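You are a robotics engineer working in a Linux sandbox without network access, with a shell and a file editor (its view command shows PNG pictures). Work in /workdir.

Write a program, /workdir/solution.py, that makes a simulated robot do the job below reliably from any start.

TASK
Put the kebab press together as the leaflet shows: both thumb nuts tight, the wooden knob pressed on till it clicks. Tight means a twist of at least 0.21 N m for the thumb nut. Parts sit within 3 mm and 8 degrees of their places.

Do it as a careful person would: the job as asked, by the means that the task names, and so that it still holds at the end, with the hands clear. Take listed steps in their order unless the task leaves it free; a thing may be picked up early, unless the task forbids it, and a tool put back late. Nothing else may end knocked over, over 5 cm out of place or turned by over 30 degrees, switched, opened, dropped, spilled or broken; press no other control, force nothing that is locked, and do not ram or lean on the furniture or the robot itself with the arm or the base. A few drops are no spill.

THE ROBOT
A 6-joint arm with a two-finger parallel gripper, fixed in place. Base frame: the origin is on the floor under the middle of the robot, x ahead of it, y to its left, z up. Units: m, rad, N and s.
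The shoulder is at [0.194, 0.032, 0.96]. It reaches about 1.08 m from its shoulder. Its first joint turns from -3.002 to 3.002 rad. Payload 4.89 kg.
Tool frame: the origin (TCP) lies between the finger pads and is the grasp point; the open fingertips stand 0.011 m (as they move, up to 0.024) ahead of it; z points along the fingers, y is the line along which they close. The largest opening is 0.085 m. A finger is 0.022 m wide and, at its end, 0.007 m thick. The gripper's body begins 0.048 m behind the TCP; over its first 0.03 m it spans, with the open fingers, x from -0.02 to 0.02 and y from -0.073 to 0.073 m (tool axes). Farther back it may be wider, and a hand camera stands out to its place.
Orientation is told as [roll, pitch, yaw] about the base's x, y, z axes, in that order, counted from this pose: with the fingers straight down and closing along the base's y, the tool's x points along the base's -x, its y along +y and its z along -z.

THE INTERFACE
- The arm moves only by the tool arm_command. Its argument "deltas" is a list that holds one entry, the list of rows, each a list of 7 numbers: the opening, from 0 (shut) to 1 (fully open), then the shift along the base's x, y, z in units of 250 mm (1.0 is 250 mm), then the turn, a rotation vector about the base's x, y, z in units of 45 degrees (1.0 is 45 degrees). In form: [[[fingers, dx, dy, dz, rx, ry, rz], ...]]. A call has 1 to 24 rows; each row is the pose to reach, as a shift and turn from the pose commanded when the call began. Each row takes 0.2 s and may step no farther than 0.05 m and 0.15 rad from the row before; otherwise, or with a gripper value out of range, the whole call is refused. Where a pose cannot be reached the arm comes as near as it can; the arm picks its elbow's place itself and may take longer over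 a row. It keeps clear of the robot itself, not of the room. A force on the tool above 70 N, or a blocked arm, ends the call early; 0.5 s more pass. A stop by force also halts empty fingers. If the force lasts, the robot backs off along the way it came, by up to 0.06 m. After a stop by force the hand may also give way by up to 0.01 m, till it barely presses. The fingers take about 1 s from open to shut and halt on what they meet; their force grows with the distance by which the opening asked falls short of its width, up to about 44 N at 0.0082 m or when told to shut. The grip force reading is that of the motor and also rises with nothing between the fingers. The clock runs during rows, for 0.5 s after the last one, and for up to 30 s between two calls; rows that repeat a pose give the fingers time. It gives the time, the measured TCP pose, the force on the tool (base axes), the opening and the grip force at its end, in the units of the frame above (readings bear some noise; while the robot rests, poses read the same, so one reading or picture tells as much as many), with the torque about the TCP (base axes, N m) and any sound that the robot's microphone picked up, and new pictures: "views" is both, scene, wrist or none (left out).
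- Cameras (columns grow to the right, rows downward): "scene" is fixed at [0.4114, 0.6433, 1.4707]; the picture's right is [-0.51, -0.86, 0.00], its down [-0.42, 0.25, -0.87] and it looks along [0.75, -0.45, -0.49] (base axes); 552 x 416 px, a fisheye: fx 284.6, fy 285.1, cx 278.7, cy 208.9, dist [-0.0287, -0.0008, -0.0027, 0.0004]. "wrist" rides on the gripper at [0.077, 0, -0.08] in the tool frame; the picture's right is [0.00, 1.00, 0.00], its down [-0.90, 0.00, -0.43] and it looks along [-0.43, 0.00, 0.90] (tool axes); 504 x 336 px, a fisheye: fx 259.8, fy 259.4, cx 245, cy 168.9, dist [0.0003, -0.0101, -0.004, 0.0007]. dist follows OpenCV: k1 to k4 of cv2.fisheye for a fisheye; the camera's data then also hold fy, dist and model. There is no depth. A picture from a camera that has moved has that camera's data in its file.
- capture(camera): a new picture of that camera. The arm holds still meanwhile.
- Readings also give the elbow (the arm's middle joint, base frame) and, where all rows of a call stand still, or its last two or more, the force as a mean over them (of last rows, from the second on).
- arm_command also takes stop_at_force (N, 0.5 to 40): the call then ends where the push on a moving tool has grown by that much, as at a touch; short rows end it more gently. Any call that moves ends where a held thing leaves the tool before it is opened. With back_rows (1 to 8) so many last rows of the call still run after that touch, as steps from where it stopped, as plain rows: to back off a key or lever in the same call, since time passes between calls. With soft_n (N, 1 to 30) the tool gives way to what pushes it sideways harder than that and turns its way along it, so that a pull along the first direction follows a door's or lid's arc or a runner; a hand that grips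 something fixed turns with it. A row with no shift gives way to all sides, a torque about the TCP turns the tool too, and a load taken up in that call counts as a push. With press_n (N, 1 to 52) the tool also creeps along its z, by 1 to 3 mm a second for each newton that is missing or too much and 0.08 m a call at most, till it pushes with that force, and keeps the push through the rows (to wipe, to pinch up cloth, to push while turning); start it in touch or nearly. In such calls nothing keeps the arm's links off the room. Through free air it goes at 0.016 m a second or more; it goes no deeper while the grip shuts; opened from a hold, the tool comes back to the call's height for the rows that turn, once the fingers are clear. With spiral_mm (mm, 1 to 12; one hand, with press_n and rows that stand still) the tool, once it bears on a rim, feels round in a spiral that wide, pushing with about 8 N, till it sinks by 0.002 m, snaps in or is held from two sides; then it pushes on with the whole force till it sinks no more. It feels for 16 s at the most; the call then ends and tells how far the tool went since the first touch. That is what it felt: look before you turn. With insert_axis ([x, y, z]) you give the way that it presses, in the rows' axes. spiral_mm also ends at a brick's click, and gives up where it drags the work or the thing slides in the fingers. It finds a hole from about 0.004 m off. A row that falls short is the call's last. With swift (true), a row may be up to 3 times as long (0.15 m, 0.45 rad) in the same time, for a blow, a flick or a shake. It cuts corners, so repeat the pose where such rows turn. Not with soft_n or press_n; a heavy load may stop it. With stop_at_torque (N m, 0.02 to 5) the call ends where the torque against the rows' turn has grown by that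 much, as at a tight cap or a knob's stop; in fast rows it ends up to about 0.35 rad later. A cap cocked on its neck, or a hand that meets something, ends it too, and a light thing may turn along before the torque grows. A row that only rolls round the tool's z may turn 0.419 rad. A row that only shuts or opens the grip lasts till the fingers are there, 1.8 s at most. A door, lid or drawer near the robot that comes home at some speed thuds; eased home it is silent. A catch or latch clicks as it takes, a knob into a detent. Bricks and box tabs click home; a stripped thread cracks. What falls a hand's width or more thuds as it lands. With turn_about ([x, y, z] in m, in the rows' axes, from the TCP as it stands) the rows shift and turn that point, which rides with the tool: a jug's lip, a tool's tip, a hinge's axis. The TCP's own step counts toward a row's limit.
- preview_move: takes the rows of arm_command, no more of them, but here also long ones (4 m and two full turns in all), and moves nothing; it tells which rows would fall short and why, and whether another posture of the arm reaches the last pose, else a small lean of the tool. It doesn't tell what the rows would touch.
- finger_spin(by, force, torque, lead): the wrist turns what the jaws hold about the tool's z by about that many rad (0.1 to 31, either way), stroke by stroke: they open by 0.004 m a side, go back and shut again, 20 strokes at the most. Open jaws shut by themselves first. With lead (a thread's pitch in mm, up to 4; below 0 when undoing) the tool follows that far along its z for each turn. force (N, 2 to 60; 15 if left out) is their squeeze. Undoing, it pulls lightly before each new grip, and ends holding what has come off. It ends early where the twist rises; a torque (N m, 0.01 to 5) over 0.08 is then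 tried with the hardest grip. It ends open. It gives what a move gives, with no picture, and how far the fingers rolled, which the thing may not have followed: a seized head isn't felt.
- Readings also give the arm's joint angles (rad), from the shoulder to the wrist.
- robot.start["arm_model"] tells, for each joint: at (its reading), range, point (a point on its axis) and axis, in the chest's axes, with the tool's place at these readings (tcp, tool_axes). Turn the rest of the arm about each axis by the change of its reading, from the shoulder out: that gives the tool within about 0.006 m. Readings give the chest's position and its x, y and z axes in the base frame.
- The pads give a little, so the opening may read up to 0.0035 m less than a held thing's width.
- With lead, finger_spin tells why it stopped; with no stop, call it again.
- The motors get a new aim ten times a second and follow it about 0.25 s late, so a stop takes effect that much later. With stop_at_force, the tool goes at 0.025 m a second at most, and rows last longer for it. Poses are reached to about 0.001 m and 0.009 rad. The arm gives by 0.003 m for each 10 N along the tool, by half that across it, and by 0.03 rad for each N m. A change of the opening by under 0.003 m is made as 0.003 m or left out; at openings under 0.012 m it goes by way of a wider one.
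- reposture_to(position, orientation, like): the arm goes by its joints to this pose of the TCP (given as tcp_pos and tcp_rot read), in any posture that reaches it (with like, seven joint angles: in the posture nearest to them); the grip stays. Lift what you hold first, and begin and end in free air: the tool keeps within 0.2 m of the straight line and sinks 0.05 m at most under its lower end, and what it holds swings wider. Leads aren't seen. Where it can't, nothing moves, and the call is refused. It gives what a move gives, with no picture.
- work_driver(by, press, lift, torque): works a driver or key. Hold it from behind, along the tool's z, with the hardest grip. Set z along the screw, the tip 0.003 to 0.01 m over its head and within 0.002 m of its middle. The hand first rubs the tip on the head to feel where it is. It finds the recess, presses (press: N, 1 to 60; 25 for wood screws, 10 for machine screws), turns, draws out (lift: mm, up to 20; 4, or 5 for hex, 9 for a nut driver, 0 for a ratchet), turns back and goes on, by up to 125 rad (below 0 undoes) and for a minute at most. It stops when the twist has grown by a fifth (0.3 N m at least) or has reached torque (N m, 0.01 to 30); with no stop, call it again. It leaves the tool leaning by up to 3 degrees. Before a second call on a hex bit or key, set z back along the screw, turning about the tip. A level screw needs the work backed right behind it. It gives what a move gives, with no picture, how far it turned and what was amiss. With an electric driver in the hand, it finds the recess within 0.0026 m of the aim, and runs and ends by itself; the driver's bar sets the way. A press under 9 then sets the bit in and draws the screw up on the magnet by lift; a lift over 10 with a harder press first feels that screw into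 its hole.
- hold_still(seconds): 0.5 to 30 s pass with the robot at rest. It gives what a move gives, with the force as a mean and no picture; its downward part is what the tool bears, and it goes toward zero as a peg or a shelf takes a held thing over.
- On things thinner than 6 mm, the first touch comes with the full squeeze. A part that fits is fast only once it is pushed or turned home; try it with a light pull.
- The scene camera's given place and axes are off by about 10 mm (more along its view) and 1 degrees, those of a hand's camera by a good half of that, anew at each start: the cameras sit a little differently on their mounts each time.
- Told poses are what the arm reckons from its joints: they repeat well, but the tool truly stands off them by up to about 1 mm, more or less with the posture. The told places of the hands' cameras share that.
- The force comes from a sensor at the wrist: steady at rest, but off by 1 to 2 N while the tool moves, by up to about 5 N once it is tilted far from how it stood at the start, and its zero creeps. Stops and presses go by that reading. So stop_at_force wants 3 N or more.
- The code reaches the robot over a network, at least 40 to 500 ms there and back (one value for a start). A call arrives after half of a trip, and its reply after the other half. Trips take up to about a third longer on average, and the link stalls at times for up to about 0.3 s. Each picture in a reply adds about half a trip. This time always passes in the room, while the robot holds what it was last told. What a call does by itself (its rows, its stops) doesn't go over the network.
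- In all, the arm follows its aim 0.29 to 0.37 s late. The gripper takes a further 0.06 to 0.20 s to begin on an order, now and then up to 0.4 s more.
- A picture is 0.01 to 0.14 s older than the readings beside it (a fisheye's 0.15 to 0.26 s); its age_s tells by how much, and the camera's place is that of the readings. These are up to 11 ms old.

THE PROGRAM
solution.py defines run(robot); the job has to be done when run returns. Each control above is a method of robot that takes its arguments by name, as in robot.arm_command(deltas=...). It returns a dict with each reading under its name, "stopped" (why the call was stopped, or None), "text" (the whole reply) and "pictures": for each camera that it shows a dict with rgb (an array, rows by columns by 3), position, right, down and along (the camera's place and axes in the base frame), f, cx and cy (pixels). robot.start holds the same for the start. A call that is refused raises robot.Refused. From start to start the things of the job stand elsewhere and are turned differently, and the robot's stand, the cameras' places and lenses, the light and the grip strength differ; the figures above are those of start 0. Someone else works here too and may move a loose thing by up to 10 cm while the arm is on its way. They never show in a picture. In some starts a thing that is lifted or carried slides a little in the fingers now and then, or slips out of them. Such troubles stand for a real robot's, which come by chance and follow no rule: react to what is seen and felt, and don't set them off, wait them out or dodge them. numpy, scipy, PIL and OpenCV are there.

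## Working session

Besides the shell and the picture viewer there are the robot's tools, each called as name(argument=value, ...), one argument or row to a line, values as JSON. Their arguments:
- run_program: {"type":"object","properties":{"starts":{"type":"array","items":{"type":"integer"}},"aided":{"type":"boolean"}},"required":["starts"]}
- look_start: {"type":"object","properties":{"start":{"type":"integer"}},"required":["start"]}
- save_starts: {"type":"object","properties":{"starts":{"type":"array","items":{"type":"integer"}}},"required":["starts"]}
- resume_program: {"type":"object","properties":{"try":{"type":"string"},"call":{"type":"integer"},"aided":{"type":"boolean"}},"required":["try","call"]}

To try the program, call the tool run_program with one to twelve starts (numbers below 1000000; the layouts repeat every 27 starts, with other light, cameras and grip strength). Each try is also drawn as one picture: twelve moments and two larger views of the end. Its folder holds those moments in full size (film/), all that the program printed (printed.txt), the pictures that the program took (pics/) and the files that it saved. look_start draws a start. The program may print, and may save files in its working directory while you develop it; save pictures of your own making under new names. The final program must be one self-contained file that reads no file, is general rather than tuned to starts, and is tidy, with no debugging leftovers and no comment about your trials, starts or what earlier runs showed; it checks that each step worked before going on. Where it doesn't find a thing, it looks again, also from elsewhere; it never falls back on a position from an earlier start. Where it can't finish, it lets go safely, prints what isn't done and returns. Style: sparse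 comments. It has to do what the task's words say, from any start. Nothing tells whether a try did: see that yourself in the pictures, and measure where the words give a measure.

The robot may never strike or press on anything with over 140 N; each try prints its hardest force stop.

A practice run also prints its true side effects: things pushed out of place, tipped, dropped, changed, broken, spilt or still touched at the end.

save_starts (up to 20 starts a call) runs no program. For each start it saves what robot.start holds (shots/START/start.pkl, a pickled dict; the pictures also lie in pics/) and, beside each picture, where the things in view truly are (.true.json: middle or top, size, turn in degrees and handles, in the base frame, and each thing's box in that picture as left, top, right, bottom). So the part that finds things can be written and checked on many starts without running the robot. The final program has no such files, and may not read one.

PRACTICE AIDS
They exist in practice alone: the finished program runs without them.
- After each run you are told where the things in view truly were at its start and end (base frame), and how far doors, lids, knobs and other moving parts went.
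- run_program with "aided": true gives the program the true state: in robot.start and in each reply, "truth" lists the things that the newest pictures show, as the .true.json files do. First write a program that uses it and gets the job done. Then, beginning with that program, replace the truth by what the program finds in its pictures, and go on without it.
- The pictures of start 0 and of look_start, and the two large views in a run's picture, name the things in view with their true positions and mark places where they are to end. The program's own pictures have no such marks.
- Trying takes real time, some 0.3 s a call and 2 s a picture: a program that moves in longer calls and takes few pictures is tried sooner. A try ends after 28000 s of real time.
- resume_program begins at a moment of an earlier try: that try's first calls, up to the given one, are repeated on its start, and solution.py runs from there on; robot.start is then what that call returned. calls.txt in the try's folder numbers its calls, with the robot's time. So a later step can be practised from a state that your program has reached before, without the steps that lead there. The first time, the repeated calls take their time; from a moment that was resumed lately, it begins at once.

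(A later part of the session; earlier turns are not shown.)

```bash
cd /workdir; cat src/a_head.py src/b_kin.py src/c_shapes.py
```

```text
"""Assembles the kebab press: dish, spacers, yoke, nozzle, barrel, piston, crossbar, nuts, collar, knob.

Parts are found and measured by fitting their edges in the wrist camera's pictures. Every grasp and
path is checked against a model of the whole arm, and every step is checked before the next begins.
"""
from contextlib import contextmanager
from functools import cached_property
from itertools import product

import cv2
import numpy as np
from scipy import ndimage
from scipy.spatial.transform import Rotation

X, Y, Z = np.eye(3)
norm = np.linalg.norm


class Trouble(Exception):
    """A step did not go as planned."""


MISHAPS = Trouble, ValueError, IndexError, cv2.error


# ---------------------------------------------------------------- poses

def dot(a, b):
    return np.sum(a * b, -1)


def unit(v):
    return v / np.maximum(norm(v, axis=-1, keepdims=True), 1e-12)


def pose(R=np.eye(3), p=np.zeros(3)):
    R, p = np.asarray(R), np.asarray(p)
    T = np.zeros(np.broadcast_shapes(R.shape[:-2], p.shape[:-1]) + (4, 4))
    T[..., :3, :3], T[..., :3, 3], T[..., 3, 3] = R, p, 1
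    return T


def shift(p):
    return pose(p=p)


def turn(axis, angle=1.0):
    vector = np.asarray(angle)[..., None] * axis
    return pose(Rotation.from_rotvec(vector.reshape(-1, 3)).as_matrix().reshape(vector.shape + (3,)))


def undo(T):
    return np.linalg.inv(T)


def carry(T, points):
    """Points (rows) of a frame T, or of many frames, in the outer frame."""
    return points @ np.swapaxes(T[..., :3, :3], -1, -2) + T[..., None, :3, 3]


def rotation_between(A, B):
    return Rotation.from_matrix(B[:3, :3] @ A[:3, :3].T).as_rotvec()


def heading(v):
    return np.arctan2(v[1], v[0])


def line(A, B, step=0.01, swing=0.1):
    """Poses on the straight way from A (left out) to B."""
    d, w = B[:3, 3] - A[:3, 3], rotation_between(A, B)
    count = max(1, int(np.ceil(max(norm(d) / step, norm(w) / swing))))
    k = np.arange(1, count + 1) / count
    return pose(turn(w, k)[:, :3, :3] @ A[:3, :3], A[:3, 3] + k[:, None] * d)


DOWN = turn(Y, np.pi)


# ---------------------------------------------------------------- kinematics

BASE = np.array([0.06, 0.0, 0.96])
UPPER, FORE, SIDE, WRIST, TOOL = 0.425, 0.392, 0.134, 0.1, 0.2418
Q_LOW = np.array([-1.84, -1.5, 0.14, -1.05, 0.4, -3.0])
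Q_HIGH = np.array([2.9, 1.85, 2.75, 4.65, 2.75, 3.0])


def arm_frames(q):
    """Elbow, end of forearm, wrist point, sideways axis and tool pose for joint rows q."""
    q1, q2, q3, q4, q5, q6 = (q[..., i, None] for i in range(6))
    ahead = np.cos(q1) * X + np.sin(q1) * Y
    left = np.cross(Z, ahead)

    def lean(angle):
        return np.sin(angle) * ahead + np.cos(angle) * Z

    elbow = BASE + UPPER * lean(q2)
    fore = elbow + FORE * lean(q2 + q3)
    link = lean(np.pi / 2 + q2 + q3 - q4)
    wrist = fore + SIDE * left + WRIST * link
    z = np.sin(q5) * lean(np.pi + q2 + q3 - q4) + np.cos(q5) * left
    x = -np.cos(q6) * link - np.sin(q6) * np.cross(z, link)
    return elbow, fore, wrist, left, pose(np.stack([x, np.cross(z, x), z], -1), wrist + TOOL * z)


def forward(q):
    return arm_frames(q)[-1]


def inverse(T, slack=0):
    """Joint rows for tool poses T, and which of them lie within reach and range."""
    x, z = T[..., :3, 0], T[..., :3, 2]
    w = T[..., :3, 3] - TOOL * z - BASE
    out = np.sqrt(np.maximum(w[..., 0] ** 2 + w[..., 1] ** 2 - SIDE ** 2, 1e-6))
    q1 = np.arctan2(w[..., 1], w[..., 0]) - np.arctan2(SIDE, out)
    ahead = np.cos(q1)[..., None] * X + np.sin(q1)[..., None] * Y
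    left = np.cross(Z, ahead)
    link = unit(np.cross(z, left))
    a, b = out - WRIST * dot(link, ahead), w[..., 2] - WRIST * link[..., 2]
    q3 = np.arccos(np.clip((a * a + b * b - UPPER ** 2 - FORE ** 2) / (2 * UPPER * FORE), -1, 1))
    q2 = np.arctan2(a, b) - np.arctan2(FORE * np.sin(q3), UPPER + FORE * np.cos(q3))
    q4 = q2 + q3 + np.arctan2(link[..., 2], dot(link, ahead))
    q5 = np.arccos(np.clip(dot(z, left), -1, 1))
    q6 = np.arctan2(-dot(x, np.cross(z, link)), -dot(x, link))
    q = np.stack([q1, q2, q3, q4, q5, q6], -1)
    return q, (out > 0.18) & np.all((q > Q_LOW - slack) & (q < Q_HIGH + slack), -1)


def fingertip(width):
    """How far the fingertips stand ahead of the TCP at this opening."""
    return 0.024 - 0.057 * (1 - np.sqrt(1 - ((width / 2 - 0.0065) / 0.057) ** 2))


def hand_balls(width):
    """Spheres (x, y, z, radius) in the tool frame that cover the hand."""
    tip, half = fingertip(width), width / 2
    balls = []
    for s in (-1, 1):
        for x in (-0.0075, 0.0075):
            balls += [(x, s * (half + 0.0035), tip - d, 0.004) for d in (0.0035, 0.011, 0.02)]
            balls += [(x, s * (half + 0.006), tip - 0.03, 0.006),
                      (x, s * (half + 0.017), tip - 0.05, 0.014),
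                      (1.8 * x, s * (half + 0.004), tip - 0.05, 0.007),
                      (x, s * (0.6 * half + 0.031), -0.062, 0.014)]
        balls += [(0, s * (0.2 * half + 0.051), -0.083, 0.015), (0, s * 0.018, -0.068, 0.021),
                  (-0.043, s * 0.01, -0.09, 0.016), (-0.043, s * 0.01, -0.116, 0.016)]
    balls += [(0, 0, -0.068, 0.021), (0.083, 0, -0.096, 0.025), (0.055, 0, -0.116, 0.012)]
    balls += [(0, 0, z, 0.042) for z in (-0.112, -0.14, -0.17, -0.2, -0.225, -0.25, -0.275)]
    return np.array(balls)


def arm_balls(q, carried):
    """Centres and radii of the spheres on the hand (carried) and on the arm's links."""
    elbow, fore, wrist, left, T = arm_frames(q)
    knee = fore + SIDE * left
    links = [(elbow + k * (fore - elbow) + 0.007 * left, 0.067) for k in np.linspace(0, 1.02, 11)]
    links += [(fore + k * left, 0.044) for k in (0.065, 0.1)]
    links += [(knee + k * (wrist - knee), 0.044) for k in (-0.4, -0.1, 0.2, 0.5, 0.8)]
    centres = np.concatenate([carry(T, carried[:, :3]), np.stack([c for c, _ in links], -2)], -2)
    return centres, np.r_[carried[:, 3], [r for _, r in links]]


# ---------------------------------------------------------------- shapes

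TABLE_TOP, BOARD_TOP, POST = 0.74, 0.752, 0.072
POSTS = np.array([-POST * X, POST * X])


def slab(z0, z1, r, top=None, bore=0, bore_top=None, box=(0, 0), x=0, holes=0):
    """An upright disc, cone or box with corner radius r, a bore, and holes for the posts (mm)."""
    half = np.maximum(np.array(box) / 2 - r, 0)
    return np.array([x, z0, z1, *half, r, top or r, bore, bore_top or bore, holes]) / 1000


def slab_distance(slabs, points):
    x0, z0, z1, hx, hy, r0, r1, b0, b1, holes = slabs.T
    x, y, z = points[:, 0, None] - x0, points[:, 1, None], points[:, 2, None]
    k = np.clip((z - z0) / (z1 - z0), 0, 1)
    u, v = abs(x) - hx, abs(y) - hy
    flat = np.hypot(np.maximum(u, 0), np.maximum(v, 0)) + np.minimum(np.maximum(u, v), 0) - r0 - k * (r1 - r0)
    if b1.any():
        flat = np.maximum(flat, np.where(b1 > 0, b0 + k * (b1 - b0) - np.hypot(x, y), -1))
    if holes.any():
        flat = np.maximum(flat, holes - np.hypot(abs(x) - POST, y))
    up = np.maximum(z0 - z, z - z1)
    return (np.hypot(np.maximum(flat, 0), np.maximum(up, 0)) + np.minimum(np.maximum(flat, up), 0)).min(1)


def outline(x, z, hx, hy, r, step):
    """Points, tangents and outward normals round a rounded box; r below zero is a hole."""
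    count = 4 * int(np.ceil(abs(r) * np.pi / 2 / step + (0 if hx else 2)))
    angles = (np.arange(count) + 0.5) * 2 * np.pi / count
    out = np.c_[np.cos(angles), np.sin(angles), 0 * angles]
    base = np.sign(out) * [hx, hy, 0]
    for normal, along, far, half in ((X, Y, hx, hy), (Y, X, hy, hx)):
        run = np.linspace(-half, half, int(2 * half / step))[:, None] * along
        base = np.vstack([base, run + far * normal, run - far * normal])
        out = np.vstack([out, 0 * run + normal, 0 * run - normal])
    return np.stack([base + abs(r) * out + [x, 0, z], np.cross(Z, out), np.sign(r) * out], 1)


def spot(z, bite, x=0, y=0, lean=0):
    """A point to grip, and how far the fingertips reach past it (mm)."""
    return shift(np.array([x, y, z]) / 1000) @ turn(X, lean) @ DOWN, bite / 1000


class Kind:
    """Shape and colour of a thing, the tilts at which it can lie, and where and how wide it is gripped."""

    def __init__(self, name, colour, slabs, rests=(0,), dome=(), flips=False, size=0, spots=()):
        self.name, self.colour, self.flips, self.spots = name, colour, flips, spots
        self.rests, self.size = np.radians(rests), size / 1000
        self.sharp = np.array(slabs)
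        self.slabs = np.array(slabs + [slab(a[0], b[0], a[1], b[1]) for a, b in zip(dome, dome[1:])])
        x0, z0, z1, hx, hy, r0, r1 = self.slabs.T[:7]
        widest = np.maximum(r0, r1)
        self.half = np.array([max(abs(x0) + hx + widest), max(hy + widest), max(z1) / 2])
        self.height, self.round = max(z1), not hx.any()
        self.step = max(self.half[0] / 20, 0.002)
        rims = []
        for x, z0, z1, hx, hy, r0, r1, b0, b1, holes in self.sharp:
            step = self.step if hx else min(self.step, 0.004)
            for z, r, bore in ((z0, r0, b0), (z1, r1, b1)):
                rims.append(outline(x, z, hx, hy, r, step))
                rims += [outline(at, z, 0, 0, -size, min(step, 0.003))
                         for at, size in ((x, bore), (-POST, holes), (POST, holes)) if size]
        self.rims = np.vstack(rims)
        self.dome = np.vstack([self.rims[:0]] + [outline(0, z / 1000, 0, 0, r / 1000, 0.003) for z, r in dome])
        grid = np.stack(np.meshgrid(*[np.linspace(-h, h, 2 * int(h / self.step / 3) + 3) for h in 0.9 * self.half]), -1)
        grid = grid.reshape(-1, 3) + self.half * Z
        self.body = np.vstack([self.rims[::3, 0], self.dome[::5, 0], grid[slab_distance(self.slabs, grid) < 0.002]])
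        self.core = (self.body - self.half * Z) * 0.8 + self.half * Z

    def edges(self, eye):
        """Points, tangents and outward normals of all that may show as an edge from the eye."""
        edges = [self.rims]
        for x, z0, z1, hx, _, r0, r1 in self.sharp[:, :7]:
            sight = eye - x * X
            facing = (r0 + (r1 - r0) / (z1 - z0) * (sight[2] - z0)) / max(norm(sight[:2]), 1e-6)
            if not hx and abs(facing) < 0.9:
                k = np.linspace(0, 1, int((z1 - z0) / min(self.step, 0.003)) + 2)[1:-1, None]
                for angle in heading(sight) + np.arccos(facing) * np.array([-1, 1]):
                    out = np.cos(angle) * X + np.sin(angle) * Y
                    along = (r1 - r0) * out + (z1 - z0) * Z
                    edges.append(np.stack([x * X + r0 * out + z0 * Z + k * along, 0 * k + unit(along), 0 * k + out], 1))
        if len(self.dome):
            rays, ahead = self.dome[:, 0] - eye, unit(self.half * Z - eye)
            flat = rays / dot(rays, ahead)[:, None] @ np.linalg.svd(ahead[None])[2][1:].T
            hull = self.dome[cv2.convexHull(flat.astype(np.float32), returnPoints=False)[:, 0]]
            hull[:, 1] = unit(np.roll(hull[:, 0], 1, 0) - np.roll(hull[:, 0], -1, 0))
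            hull[:, 2] = unit(hull[:, 0] - hull[:, 0].mean(0))
            edges.append(hull)
        return np.vstack(edges)


TABLE = Kind("table", "wood", [slab(0, 100, 1, box=(3000, 3000))])
LEAFLET = Kind("leaflet", "white", [slab(0, 305, 1, box=(460, 16))])
AIRSPACE = Kind("space above the board", None, [slab(0, 200, 1, box=(1100, 560))])
FENCE = Kind("ends of the workspace", None, [slab(0, 1000, 1, box=(400, 900), x=x) for x in (-900, 900)])
BOARD = Kind("board", "blue", [slab(0, 12, 1, box=(860, 340))])
STAND = Kind("stand", "red", [slab(0, 3, 12, box=(170, 90)), slab(3, 18, 12, box=(199, 123)), slab(18, 21, 39.4, bore=37.3)]
             + [slab(*size, x=x) for x in (-72, 72) for size in ((18, 163, 6.3), (163, 194, 3.6))])
HOLDER = Kind("holder", "white", [slab(0, 7, 1, box=(60, 60)), slab(7, 26, 21, bore=16.5)])
REST = Kind("rest", "white", [slab(0, 7, 1, box=(110, 170))] + [slab(7, 14, 1, box=(8, 170), x=x) for x in (-48, 48)])
POLE = Kind("post", "steel", [slab(18, 163, 6.3)], size=12.6, spots=[spot(z, 8) for z in (50, 75, 100)])
DISH = Kind("dish", "steel", [slab(0, 2, 34.5, 35.4), slab(2, 23, 35.4, 45.5, 34.2, 44.3)],
            size=4.6, spots=[spot(15.5, 8, y=40 * side, lean=-0.51 * side) for side in (-1, 1)])
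SPACER = Kind("spacer", "black", [slab(0, 58, 12.35, bore=7.3)], (0, 90), flips=True,
              size=24.5, spots=[spot(48, 8), spot(46, 3)])
YOKE = Kind("yoke", "white", [slab(0, 12, 1, bore=16.4, box=(179.5, 57.7), holes=7.1)], (0, 90), flips=True,
            size=58, spots=[spot(6, 6), spot(6, 3), spot(6, 6, x=26), spot(9, 2, x=26)])
NOZZLE = Kind("nozzle", "brass", [slab(0, 10, 11, 15.5), slab(10, 28, 15.5), slab(28, 40, 24.8, bore=10.5)], (0, 65, 180),
              size=49.6, spots=[spot(36, 5), spot(36, 2)])
BARREL = Kind("barrel", "steel", [slab(0, 75, 29, bore=25.5)], (0, 90), flips=True, size=58, spots=[spot(63, 10)])
PISTON = Kind("piston", "white", [slab(0, 15, 24.8), slab(15, 125, 6.7, 6)], (0, 99),
              size=14, spots=[spot(113, 9), spot(100, 3), spot(80, 5), spot(55, 6)])
BAR = Kind("crossbar", "red", [slab(0, 14, 1, bore=7.7, box=(179.6, 33.8), holes=4.7)], (0, 90), flips=True,
           size=34, spots=[spot(7, 6), spot(7, 3), spot(7, 6, x=26), spot(9, 2, x=26)])
NUT = Kind("thumb nut", "brass", [slab(0, 4.5, 8.5, bore=3.8), slab(4.5, 16, 14.5, bore=3.8)], (0, 90, 180),
           size=29.2, spots=[spot(10, 6), spot(10.5, 2)])
COLLAR = Kind("collar", "green", [slab(0, 16, 15.8, bore=7.8)], (0, 90, 30), flips=True,
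              size=31.6, spots=[spot(9, 6), spot(11, 3)])
KNOB = Kind("knob", "brown", [slab(0, 12, 13.6, bore=7.5)], (0, 64, 180),
            dome=[(12, 13.6), (15, 18.8), (17.6, 23.5), (22, 23.8), (26, 23.8), (30, 23.5), (33.3, 20.5), (34.6, 15), (36, 5)],
            size=47.5, spots=[spot(26, 9), spot(22, 3)])
PARTS = (BAR, NOZZLE, COLLAR, NUT, NUT, KNOB, YOKE, SPACER, SPACER, PISTON, DISH, BARREL)
RISES = {YOKE: [REST.height], BAR: [REST.height], NOZZLE: [0.008]}
DECKS = {BOARD: 0.012, STAND: 0.018, REST: 0.007, HOLDER: 0.007, YOKE: 0.012, BAR: 0.014, DISH: 0.002}


class Thing:
    def __init__(self, kind, at):
        self.kind, self.pose, self.sure = kind, at, True

    @property
    def place(self):
        return self.pose[:3, 3]

    @property
    def middle(self):
        return self.pose[:3, 3] + self.pose[:3, 2] * self.kind.height / 2


def distance(things, points, limit):
    """Distance of each point from the nearest of the things, up to a limit."""
    flat = points.reshape(-1, 3)
    found = np.broadcast_to(limit, points.shape[:-1]).flatten()
    for thing in things:
        middle, extent = thing.middle, abs(thing.pose[:3, :3]) @ thing.kind.half
        near = np.flatnonzero(abs(flat[:, 2] - middle[2]) - extent[2] < np.maximum(found, 0))
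        near = near[(abs(flat[near] - middle) - extent).max(1) < np.maximum(found[near], 0)]
        if len(near):
            local = (flat[near] - thing.place) @ thing.pose[:3, :3]
            found[near] = np.minimum(found[near], slab_distance(thing.kind.slabs, local))
    return found.reshape(points.shape[:-1])


def terrain(things, places):
    """Height of the topmost level face at each place."""
    heights = np.full(places.shape[:-1], TABLE_TOP)
    for thing in things:
        if thing.kind in DECKS and abs(thing.pose[2, 2]) > 0.99:
            z = thing.middle[2] - thing.kind.height / 2 + DECKS[thing.kind]
            inside = distance([thing], places * [1, 1, 0] + (z - 0.001) * Z, 0.001) < 0
            heights[inside] = np.maximum(heights[inside], z)
    return heights


def resting(kind, place, tilt=0.0, yaw=0.0, slope=0.0):
    """Pose of a thing that lies with its middle over place and its lowest point at that height."""
    T = turn(Z, yaw) @ turn(Y, slope) @ turn(X, tilt)
    T[:3, 3] = place - T[:3, 2] * kind.height / 2 * [1, 1, 0] - Z * carry(T, kind.body)[:, 2].min()
    return T
```

```bash
cd /workdir; cat src/f_arm.py src/g_grip.py
```

```text
# ---------------------------------------------------------------- moving

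def joint_line(A, B):
    """Poses on the way from A (left out) to B along which the joints turn evenly."""
    (a, b), _ = inverse(np.array([A, B]))
    count = int(abs(b - a) @ [140, 140, 90, 50, 50, 22]) + 1
    path = forward(np.linspace(a, b, count + 1)[1:])
    path[-1] = B
    return path


def raised(T, height):
    """The pose lifted to a height, and drawn in as far as the reach demands."""
    inward = unit((BASE - T[:3, 3]) * [1, 1, 0])
    poses = shift(np.arange(0, 0.3, 0.01)[:, None] * inward + max(height - T[2, 3], 0) * Z) @ T
    return poses[np.argmax(inverse(poses)[0][:, 2] > min(0.3, inverse(T)[0][2] - 0.01))]


class Arm:
    """The robot's controls, and moves that keep clear of the known things."""

    def __init__(self, robot):
        self.robot = robot
        self.things, self.held, self.grip, self.clicked = [], None, None, False
        self.read(robot.start)
        self.opening = min(self.width, 0.085)
        self.mount = Mount(undo(self.tool) @ told_pose(robot.start["pictures"]["wrist"]))
        self.random = np.random.default_rng(0)

    def read(self, reply):
        self.tool = pose(Rotation.from_euler("xyz", reply["tcp_rot"]).as_matrix(), reply["tcp_pos"]) @ DOWN
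        self.width, self.force, self.moment = reply["width"], np.array(reply["force"]), np.array(reply["moment"])
        self.reply = reply
        self.clicked |= "snap" in reply.get("text", "").partition("heard")[2]
        if self.held:
            self.held.pose = self.tool @ self.grip
        return reply

    def call(self, control, **arguments):
        try:
            return self.read(getattr(self.robot, control)(**arguments))
        except self.robot.Refused as refusal:
            raise Trouble(f"a move was refused ({refusal})") from refusal

    def send(self, poses, **options):
        rows = [[self.opening / 0.085, *(T[:3, 3] - self.tool[:3, 3]) / 0.25, *rotation_between(self.tool, T) / (np.pi / 4)]
                for T in poses]
        return self.call("arm_command", deltas=[np.round(rows, 6).tolist()], **options)

    def snap(self):
        self.send([self.tool] * 2, views="wrist")
        return View(self.reply["pictures"]["wrist"], self.width, self.mount)

    def fingers(self, opening):
        self.opening = float(np.clip(opening, 0, 0.085))
        self.send([self.tool] * 4)

    def gaps(self, poses, width=None, load=None, skip=()):
        """Gaps between the things and each bit of the arm and its load (points in the tool frame); -1 out of reach."""
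        now = inverse(self.tool)[0]
        q, ok = inverse(np.asarray(poses), np.maximum(np.maximum(Q_LOW - now, now - Q_HIGH) + 0.005, 0))
        balls = hand_balls(max(self.width, self.opening) if width is None else width)
        if load is not None:
            balls = np.vstack([balls, np.c_[load, np.zeros(len(load))]])
        centres, radii = arm_balls(q[ok], balls)
        gaps = np.full((*ok.shape, len(radii)), -1.0)
        gaps[ok] = distance([thing for thing in self.things if thing not in skip], centres, radii + 0.05) - radii
        return gaps

    def clearance(self, poses):
        return self.gaps(poses, load=carry(self.grip, self.held.kind.body) if self.held else None).min(-1)

    def follow(self, legs):
        """Goes along dense paths, the slower the nearer they come to things."""
        rows, last = [], self.tool
        for path in legs:
            gaps = ndimage.minimum_filter1d(self.clearance(path), 9)
            for i, gap in enumerate(gaps):
                ahead = path[min(i + 1, len(path) - 1)]
                move, swing = norm(ahead[:3, 3] - last[:3, 3]), norm(rotation_between(last, ahead))
                if i == len(path) - 1 or move > np.clip(0.8 * gap, 0.012, 0.04) or swing > np.clip(4 * gap, 0.07, 0.135):
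                    rows.append(last := path[i])
            rows.append(last)
        for first in range(0, len(rows), 22):
            batch = rows[first:first + 22]
            if self.send(batch)["stopped"]:
                raise Trouble(f"the arm was {self.reply['stopped'].split(';')[0]}")
            if norm(self.tool[:3, 3] - batch[-1][:3, 3]) > 0.015 or norm(rotation_between(self.tool, batch[-1])) > 0.06:
                raise Trouble("the arm fell short")
        if norm(self.tool[:3, 3] - last[:3, 3]) > 0.003:
            self.send([last])

    def creep(self, goal, force=5, step=0.004, **options):
        """Goes straight toward the goal till it touches something; tells whether it got there."""
        rows = line(self.tool, goal, step, 0.02)
        for first in range(0, len(rows), 24):
            if self.send(rows[first:first + 24], stop_at_force=force, **options)["stopped"]:
                return False
        return True

    def back_off(self):
        """Draws the hand back along its fingers, as far as that is free."""
        path = line(self.tool, self.tool @ shift(-BACK * Z), 0.005)
        free = np.r_[self.clearance(path) > min(self.clearance([self.tool])[0], 0) - 0.004, False]
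        if free[0]:
            self.follow([path[:free.argmin()]])

    def route(self, goal):
        """Legs of a roomy way to the goal, else of the least narrow one; None if there is none."""
        start = self.tool
        ends = np.maximum(self.clearance([start, goal]), [-0.01, -1])
        best, least = None, 0.005

        def vias():
            for height in (0, 0.85, 0.9, 0.96, 1.02, 1.07, 1.12):
                yield raised(start, height), raised(goal, height)
            for _ in range(60):
                height = self.random.uniform(0.95, 1.12)
                yield [raised(shift(self.random.normal(0, 0.05, 3) * [1, 1, 0]) @ T, height) for T in (start, goal)]

        for up, over in vias() if ends[1] > -0.01 else ():
            legs = [line(start, up, 0.005, 0.04), joint_line(up, over), line(over, goal, 0.005, 0.04)]
            path = np.concatenate(legs)
            steps = np.einsum("nij,nij->n", path[1:, :3, :3], path[:-1, :3, :3])
            if steps.min() < 2.99 or norm(np.diff(path[:, :3, 3], axis=0), axis=1).max() > 0.02:
                continue
            off = [norm(path[:, :3, 3] - T[:3, 3], axis=1) for T in (start, goal)]
            gaps = np.where(off[0] < 0.006, 1, self.clearance(path))
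            wanted = np.repeat([0.01, 0.025, 0.01], [len(leg) for leg in legs])
            tight = gaps < np.minimum(np.minimum(ends[0] + 0.15 * off[0], ends[1] + 0.15 * off[1]) - 0.004, wanted)
            if (room := gaps[tight].min(initial=1)) > least:
                best, least = [leg for leg in legs[:2] if len(leg) > 1] + legs[2:], room
            if not tight.any():
                break
        return best

    def go(self, goal):
        legs = self.route(goal)
        if legs is None:
            raise Trouble("no free way")
        self.follow(legs)

    def bring(self, goal):
        """Takes the held thing to the goal, low for as much of the way as there is room."""
        stop, least = None, norm((goal - self.tool)[:2, 3]) - 0.04
        for height in self.tool[2, 3] + np.arange(0.04, 0.17, 0.03):
            path = joint_line(raised(self.tool, height), shift((height - goal[2, 3]) * Z) @ goal)[::2]
            columns = shift(np.arange(0, max(goal[2, 3] - height, 0.01), 0.04)[:, None, None] * Z) @ path
            free = np.r_[self.clearance(columns).min(0) > 0.03, False].argmin()
            if free and (cost := norm((goal - path[free - 1])[:2, 3]) + 0.6 * (height - self.tool[2, 3])) < least:
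                stop, least = path[free - 1], cost
        if stop is not None and (legs := self.route(stop)):
            self.follow(legs)
        self.go(goal)

    def rise(self, height):
        """Takes the hand up; where no way seems free, by feel."""
        goal = raised(self.tool, height)
        if legs := self.route(goal):
            self.follow(legs)
        elif not self.creep(goal, 10):
            raise Trouble("the hand is caught")

    def look(self, target, offset, side):
        """A picture of the target from about this offset, with the camera on this side of the hand; None if there is no way."""
        scatter = self.random.normal(size=(1200, 3)) * np.linspace(0, 0.12, 1200)[:, None]
        along = -unit(offset + scatter)
        right = unit(np.cross(self.random.normal(size=(1200, 3)), along))
        cameras = pose(np.stack([right, np.cross(along, right), along], -1), target + offset + scatter)
        poses = cameras @ turn(X, -0.12) @ undo(self.mount.true)
        cost = norm(scatter, axis=1) - 0.06 * poses[:, :3, 0] @ side
        cost[self.gaps(poses, 0.085).min(-1) < 0.025] = np.inf
        for i in np.argsort(cost)[:min(6, np.isfinite(cost).sum())]:
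            if legs := self.route(poses[i]):
                self.follow(legs)
                if self.opening < 0.085:
                    self.fingers(0.085)
                return self.snap()


# ---------------------------------------------------------------- choosing grips

PLAY, BACK = 0.014, 0.05


def holds(kind):
    """Tool poses in the kind's frame at which it can be gripped, and a cost for each."""
    pitches = np.radians(np.arange(-165, 181, 15))
    poses = np.concatenate([at @ turn(Y, pitches) @ shift((bite - fingertip(kind.size)) * Z) for at, bite in kind.spots])
    costs = np.repeat(0.15 * np.arange(len(kind.spots)), len(pitches))
    balls = hand_balls(kind.size + PLAY)
    gaps = distance([Thing(kind, np.eye(4))], carry(poses, balls[:, :3]), 0.06) - balls[:, 3]
    return poses[gaps.min(1) > 0.002], costs[gaps.min(1) > 0.002]


def alike(kind, cants=(0,)):
    """Motions after which the kind looks the same; canted ones are made good as the jaws shut."""
    middle = shift(kind.height / 2 * Z)
    spins = np.linspace(0, 2 * np.pi, 24 if kind.round else 2, endpoint=False)
    flips = (0, np.pi) if kind.flips else (0,)
    return np.array([middle @ turn(Z, spin) @ turn(X, flip + cant) @ undo(middle)
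                     for spin, flip, cant in product(spins, flips, cants)])


class Hand(Arm):
    """Chooses how to hold things."""

    def rate(self, poses, size, rises, skip=(), margin=0.001):
        """Cost of shutting or opening the jaws at each pose, given that the shut hand also goes this much higher."""
        costs = np.full(poses.shape[:-2], np.inf)
        q, ok = inverse(poses)
        ok &= poses[..., 2, 2] < -0.4
        costs[ok] = np.arccos(np.minimum(-poses[ok][:, 2, 2], 1)) ** 2 + 2 * np.maximum(0.5 - q[ok][:, 2], 0) ** 2
        costs[ok] += 0.1 * np.maximum(abs(q[ok][:, 5]) - 2, 0) + 0.01 * abs(q[ok][:, 5] - inverse(self.tool)[0][5])
        checks = [(0, back, size + PLAY) for back in (0, BACK / 3, BACK / 1.5, BACK)] + [(rise, 0, size) for rise in rises]
        for rise, back, width in checks:
            ok = np.isfinite(costs)
            gaps = self.gaps(shift(rise * Z) @ poses[ok] @ shift(-back * Z), width, skip=skip)
            crowding = 0.03 * np.sum(np.maximum(1 - gaps / 0.012, 0) ** 2, -1)
            costs[ok] += np.where(gaps.min(-1) > margin, crowding, np.inf)
        return costs

    def best(self, kind, poses, grips, rises, skip=(), margin=0.001):
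        """For each grip, the cost of the best of the thing's poses, and that pose."""
        costs = self.rate(poses @ grips[:, None], kind.size, rises, skip, margin)
        return costs.min(1), poses[costs.argmin(1)]

    def fingertips(self, place):
        """Tool poses, turned and leaning every way, that put the shut fingertips at this place."""
        tips = DOWN @ turn(Y, np.radians([0, 8, -8, 16, -16, 32, -32])) @ shift(-fingertip(0) * Z)
        return (shift(place) @ turn(Z, np.arange(24) * np.pi / 12) @ tips[:, None]).reshape(-1, 4, 4)

    def plan(self, part, goal, rises, upright=False, cant=0):
        """The grip, and the tool's pose, with which to take the part for this goal; None if there is none."""
        kind = part.kind
        grips, costs = holds(kind)
        if upright:
            costs = np.where(grips[:, 2, 2] < -0.999, costs, np.inf)
        costs = costs + self.best(kind, goal @ alike(kind), grips, rises, [part])[0]
        grips, costs = grips[np.isfinite(costs)], costs[np.isfinite(costs)]
        more, poses = self.best(kind, part.pose @ alike(kind, {-cant, cant}), grips, (0, 0.01), [part])
        if np.isfinite(more).any():
            i = np.argmin(costs + more)
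            self.cost = np.round([costs[i], more[i], cant], 2)  #dbg
            return grips[i], poses[i] @ grips[i]
```

```bash
cd /workdir; cat src/h_job.py
```

```text
# ---------------------------------------------------------------- keeping track

class Bench(Hand):
    """Keeps track of where things are."""

    board, press, last_held = None, (), None

    @property
    def scenery(self):
        """All that may hide a part."""
        return [thing for thing in self.things if thing.kind not in (TABLE, BOARD, FENCE, AIRSPACE)] + [self.held] * bool(self.held)

    @property
    def loose(self):
        return [thing for thing in self.things if thing.kind in PARTS and thing not in self.press]

    def snap(self):
        view = super().snap()
        if self.board:
            view.balance(self.board, self.reference)
        return view

    @contextmanager
    def avoiding(self, thing):
        self.things.append(thing)
        try:
            yield
        finally:
            self.things.remove(thing)

    def looks(self, shots):
        views = [view for shot in shots if (view := self.look(*shot))]
        if not views:
            raise Trouble("there is no place to look from")
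        return views

    def tour(self):
        """Pictures of the whole board."""
        R, middle = self.board.pose[:3, :3], self.board.place
        with self.avoiding(Thing(AIRSPACE, self.board.pose)):
            return self.looks((middle + along * R[:, 0], R @ offset, R @ side) for along, offset, side in (
                (-0.22, (-0.1, -0.1, 0.33), -X), (-0.25, (0.06, 0.03, 0.33), X), (0, (0, 0.06, 0.35), Y),
                (0.25, (0.1, -0.1, 0.33), X), (0.22, (-0.06, 0.03, 0.33), -X), (0, (0, -0.17, 0.3), -Y)))

    def circle(self, target, out, up, angles):
        """Pictures of a place from several sides, counted from the robot's."""
        sides = turn(Z, np.array(angles))[:, :3, :3] @ unit((BASE - target) * [1, 1, 0])
        return self.looks((target, out * side + up * Z, side) for side in sides)

    def find_board(self):
        self.things = [Thing(TABLE, shift(0.885 * Z))]
        views = [View(self.robot.start["pictures"]["wrist"], self.robot.start["width"], self.mount)]
        sweep = [0, -1, 1, -2, 2]
        for attempt in range(12):
            at, size = blue_patch(views[-3:] if attempt < 2 else views[1:][-3:])
            if attempt and np.all(abs(size - 2 * BOARD.half[:2]) < [0.05, 0.04]):
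                break
            target = at[:3, 3] if at is not None and attempt % 4 < 3 else None
            if target is None:
                target = carry(turn(Z, sweep[0]), np.array([[0.7, 0, TABLE_TOP]]))[0]
                sweep.append(sweep.pop(0))
            views += self.circle(target, 0.1, 0.42, [0])
        else:
            raise Trouble("the board is not in sight")
        self.board = Thing(BOARD, at)
        views[-1].balance(self.board, np.log([100, 120, 140]))
        self.reference = views[-1].reference
        self.things = [Thing(TABLE, shift((TABLE_TOP - 0.1) * Z)), self.board, Thing(FENCE, at)]
        return views[-1]

    def confirm(self, thing, views, reach=0.003, test=evidence):
        """Refines where a thing stands, and gives the evidence for its being there."""
        slide(views, [thing], self.scenery, reach, 0.001)
        fit(views, [[thing]], self.scenery, [0.002, 0.002, 0, 0, 0, 0.02])
        score = test(views, thing, self.scenery)
        note(self, "confirm", round(score, 2), describe(self, thing))  #dbg
        return score

    def missing(self, kind):
        return sum(thing.kind is kind for thing in self.things) < PARTS.count(kind)

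    def add(self, found, least=0.3):
        """Takes the best of the found things as known, if enough speaks for it."""
        for score, thing in found[:1]:
            note(self, "locate", round(score, 2), describe(self, thing))  #dbg
            if score > least:
                thing.sure = score > 0.36 and thing.pose[2, 2] > 0.999 and thing.kind is not KNOB
                self.things.append(thing)
                return thing

    def spot(self, kind, views, least=0.3):
        return self.add(locate(kind, views, self.board, self.scenery), least)

    def close_up(self, thing):
        """What a close look shows where a thing seems to be, however it may lie there."""
        with self.avoiding(thing):
            views = self.circle(thing.middle, 0.11, 0.17 + thing.kind.height / 2, (-1.2, 0.2, 1.6))
        found = locate(thing.kind, views, self.board, self.scenery, thing.middle)
        return ranked(found + [(settle(views, thing, self.scenery, self.board), thing)])

    def study(self, part):
        self.things.remove(part)
        if found := self.add(self.close_up(part)):
            found.sure = True

    def seek(self, kind):
        """Looks for a thing on and round the board, and takes a close look at whatever is like it."""
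        spots = np.array([(x, abs(x) / 6, BOARD.height) for x in (0, 0.27, -0.27, 0.5, -0.5)])
        places = sorted(carry(self.board.pose, spots), key=lambda place: norm(place - self.last_held))
        seen, found = [], []
        for place in [np.r_[self.last_held[:2], BOARD_TOP], *places]:
            views = self.circle(place, 0.11, 0.3, (-1.5, 0, 1.5, 3))
            for score, thing in locate(kind, views, self.board, self.scenery)[:3]:
                if score > 0.15 and all(norm(thing.middle - other) > 0.04 for other in seen):
                    note(self, "seek", round(score, 2), describe(self, thing))  #dbg
                    seen.append(thing.middle)
                    found = ranked(found + self.close_up(thing))
                    if found[0][0] > 0.4:
                        break
            if thing := self.add(found, 0.25 if place is places[-1] else 0.34):
                thing.sure = True
                return thing
        raise Trouble(f"the {kind.name} is not in sight")

    def calibrate(self, views):
        flat = [[thing] for thing in self.loose if thing.pose[2, 2] > 0.999]
        fit(views, flat + [self.press], self.scenery, [0.003, 0.003, 0, 0, 0, 0.02], (3, 2, 1.5, 1.5), mount=self.mount)
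        note(self, "mount", mount_error(self))  #dbg

    def survey(self):
        """Calibrates the camera and finds everything."""
        self.board, self.press = None, ()
        views = [self.find_board()]
        self.last_held = self.board.place
        self.things.append(Thing(LEAFLET, self.board.pose @ shift([-0.05, 0.22, 0]) @ turn(X, -0.47)))
        views += self.tour()
        fit(views, [[self.board]], [], [0.02, 0.02, 0, 0, 0, 0.05], (30, 20, 14, 10, 7, 6, 3, 3, 2, 2, 2), mount=self.mount)
        if evidence(views, self.board, []) < 0.33:
            raise Trouble("the board cannot be made out")
        self.things[-1].pose = leaflet_pose(views, self.board)
        self.press = [self.spot(STAND, views) or self.seek(STAND)]
        for kind in PARTS:
            self.spot(kind, views)
            if kind is NOZZLE:
                self.calibrate(views)
        for kind, riders in ((HOLDER, [NOZZLE]), (REST, [YOKE, BAR])):
            if middles := [thing.middle[:2] for thing in self.loose if thing.kind in riders]:
                rack = Thing(kind, pose(self.board.pose[:3, :3], np.r_[np.mean(middles, 0), BOARD_TOP]))
                slide(views, [rack], self.scenery, 0.06, 0.002)
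                if self.confirm(rack, views) > 0.22:
                    self.things.append(rack)
        views += self.circle(self.press[0].middle, 0.15, 0.17, (-1.3, 0, 1.3))
        views += self.circle(self.press[0].middle, 0.04, 0.22, (2.5, -2.5))
        self.calibrate(views)
        note(self, "stand", describe(self, self.press[0]))  #dbg

    def follow_stand(self, views):
        """Finds the stand again, and with it all that is on it."""
        stand, known = self.press[0], self.press[0].pose
        mounts = [undo(known) @ thing.pose for thing in self.press]

        def move(at):
            for thing, mount in zip(self.press, mounts):
                thing.pose = at @ turn(Z, np.pi * (at[:3, 0] @ known[:3, 0] < 0)) @ mount

        found = []
        for at in [known] + [thing.pose for _, thing in locate(STAND, views, self.board, [])[:1]]:
            move(at)
            found.append((self.confirm(stand, views), stand.pose))
        score, at = ranked(found)[0]
        move(at if score > 0.22 else known)
        if score <= 0.22:
            raise Trouble("the stand is not in sight")

    def overview(self):
        """New pictures of everything."""
        self.rise(1.02)
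        views = self.tour()
        self.follow_stand(views)
        views += self.circle(self.press[0].middle, 0.15, 0.19, (-1.3, 0, 1.3))
        self.follow_stand(views)
        return views

    def recheck(self, parts, views):
        """Forgets those of the parts that are no longer in their places, and finds the missing ones anew."""
        for part in parts:
            if (score := self.confirm(part, views)) < 0.36:
                self.things.remove(part)
                if self.missing(part.kind) and not self.spot(part.kind, views, max(0.3, 1.2 * score)):
                    self.add([(score, part)], 0.2)
        for kind in PARTS:
            if self.missing(kind):
                self.spot(kind, views)
```

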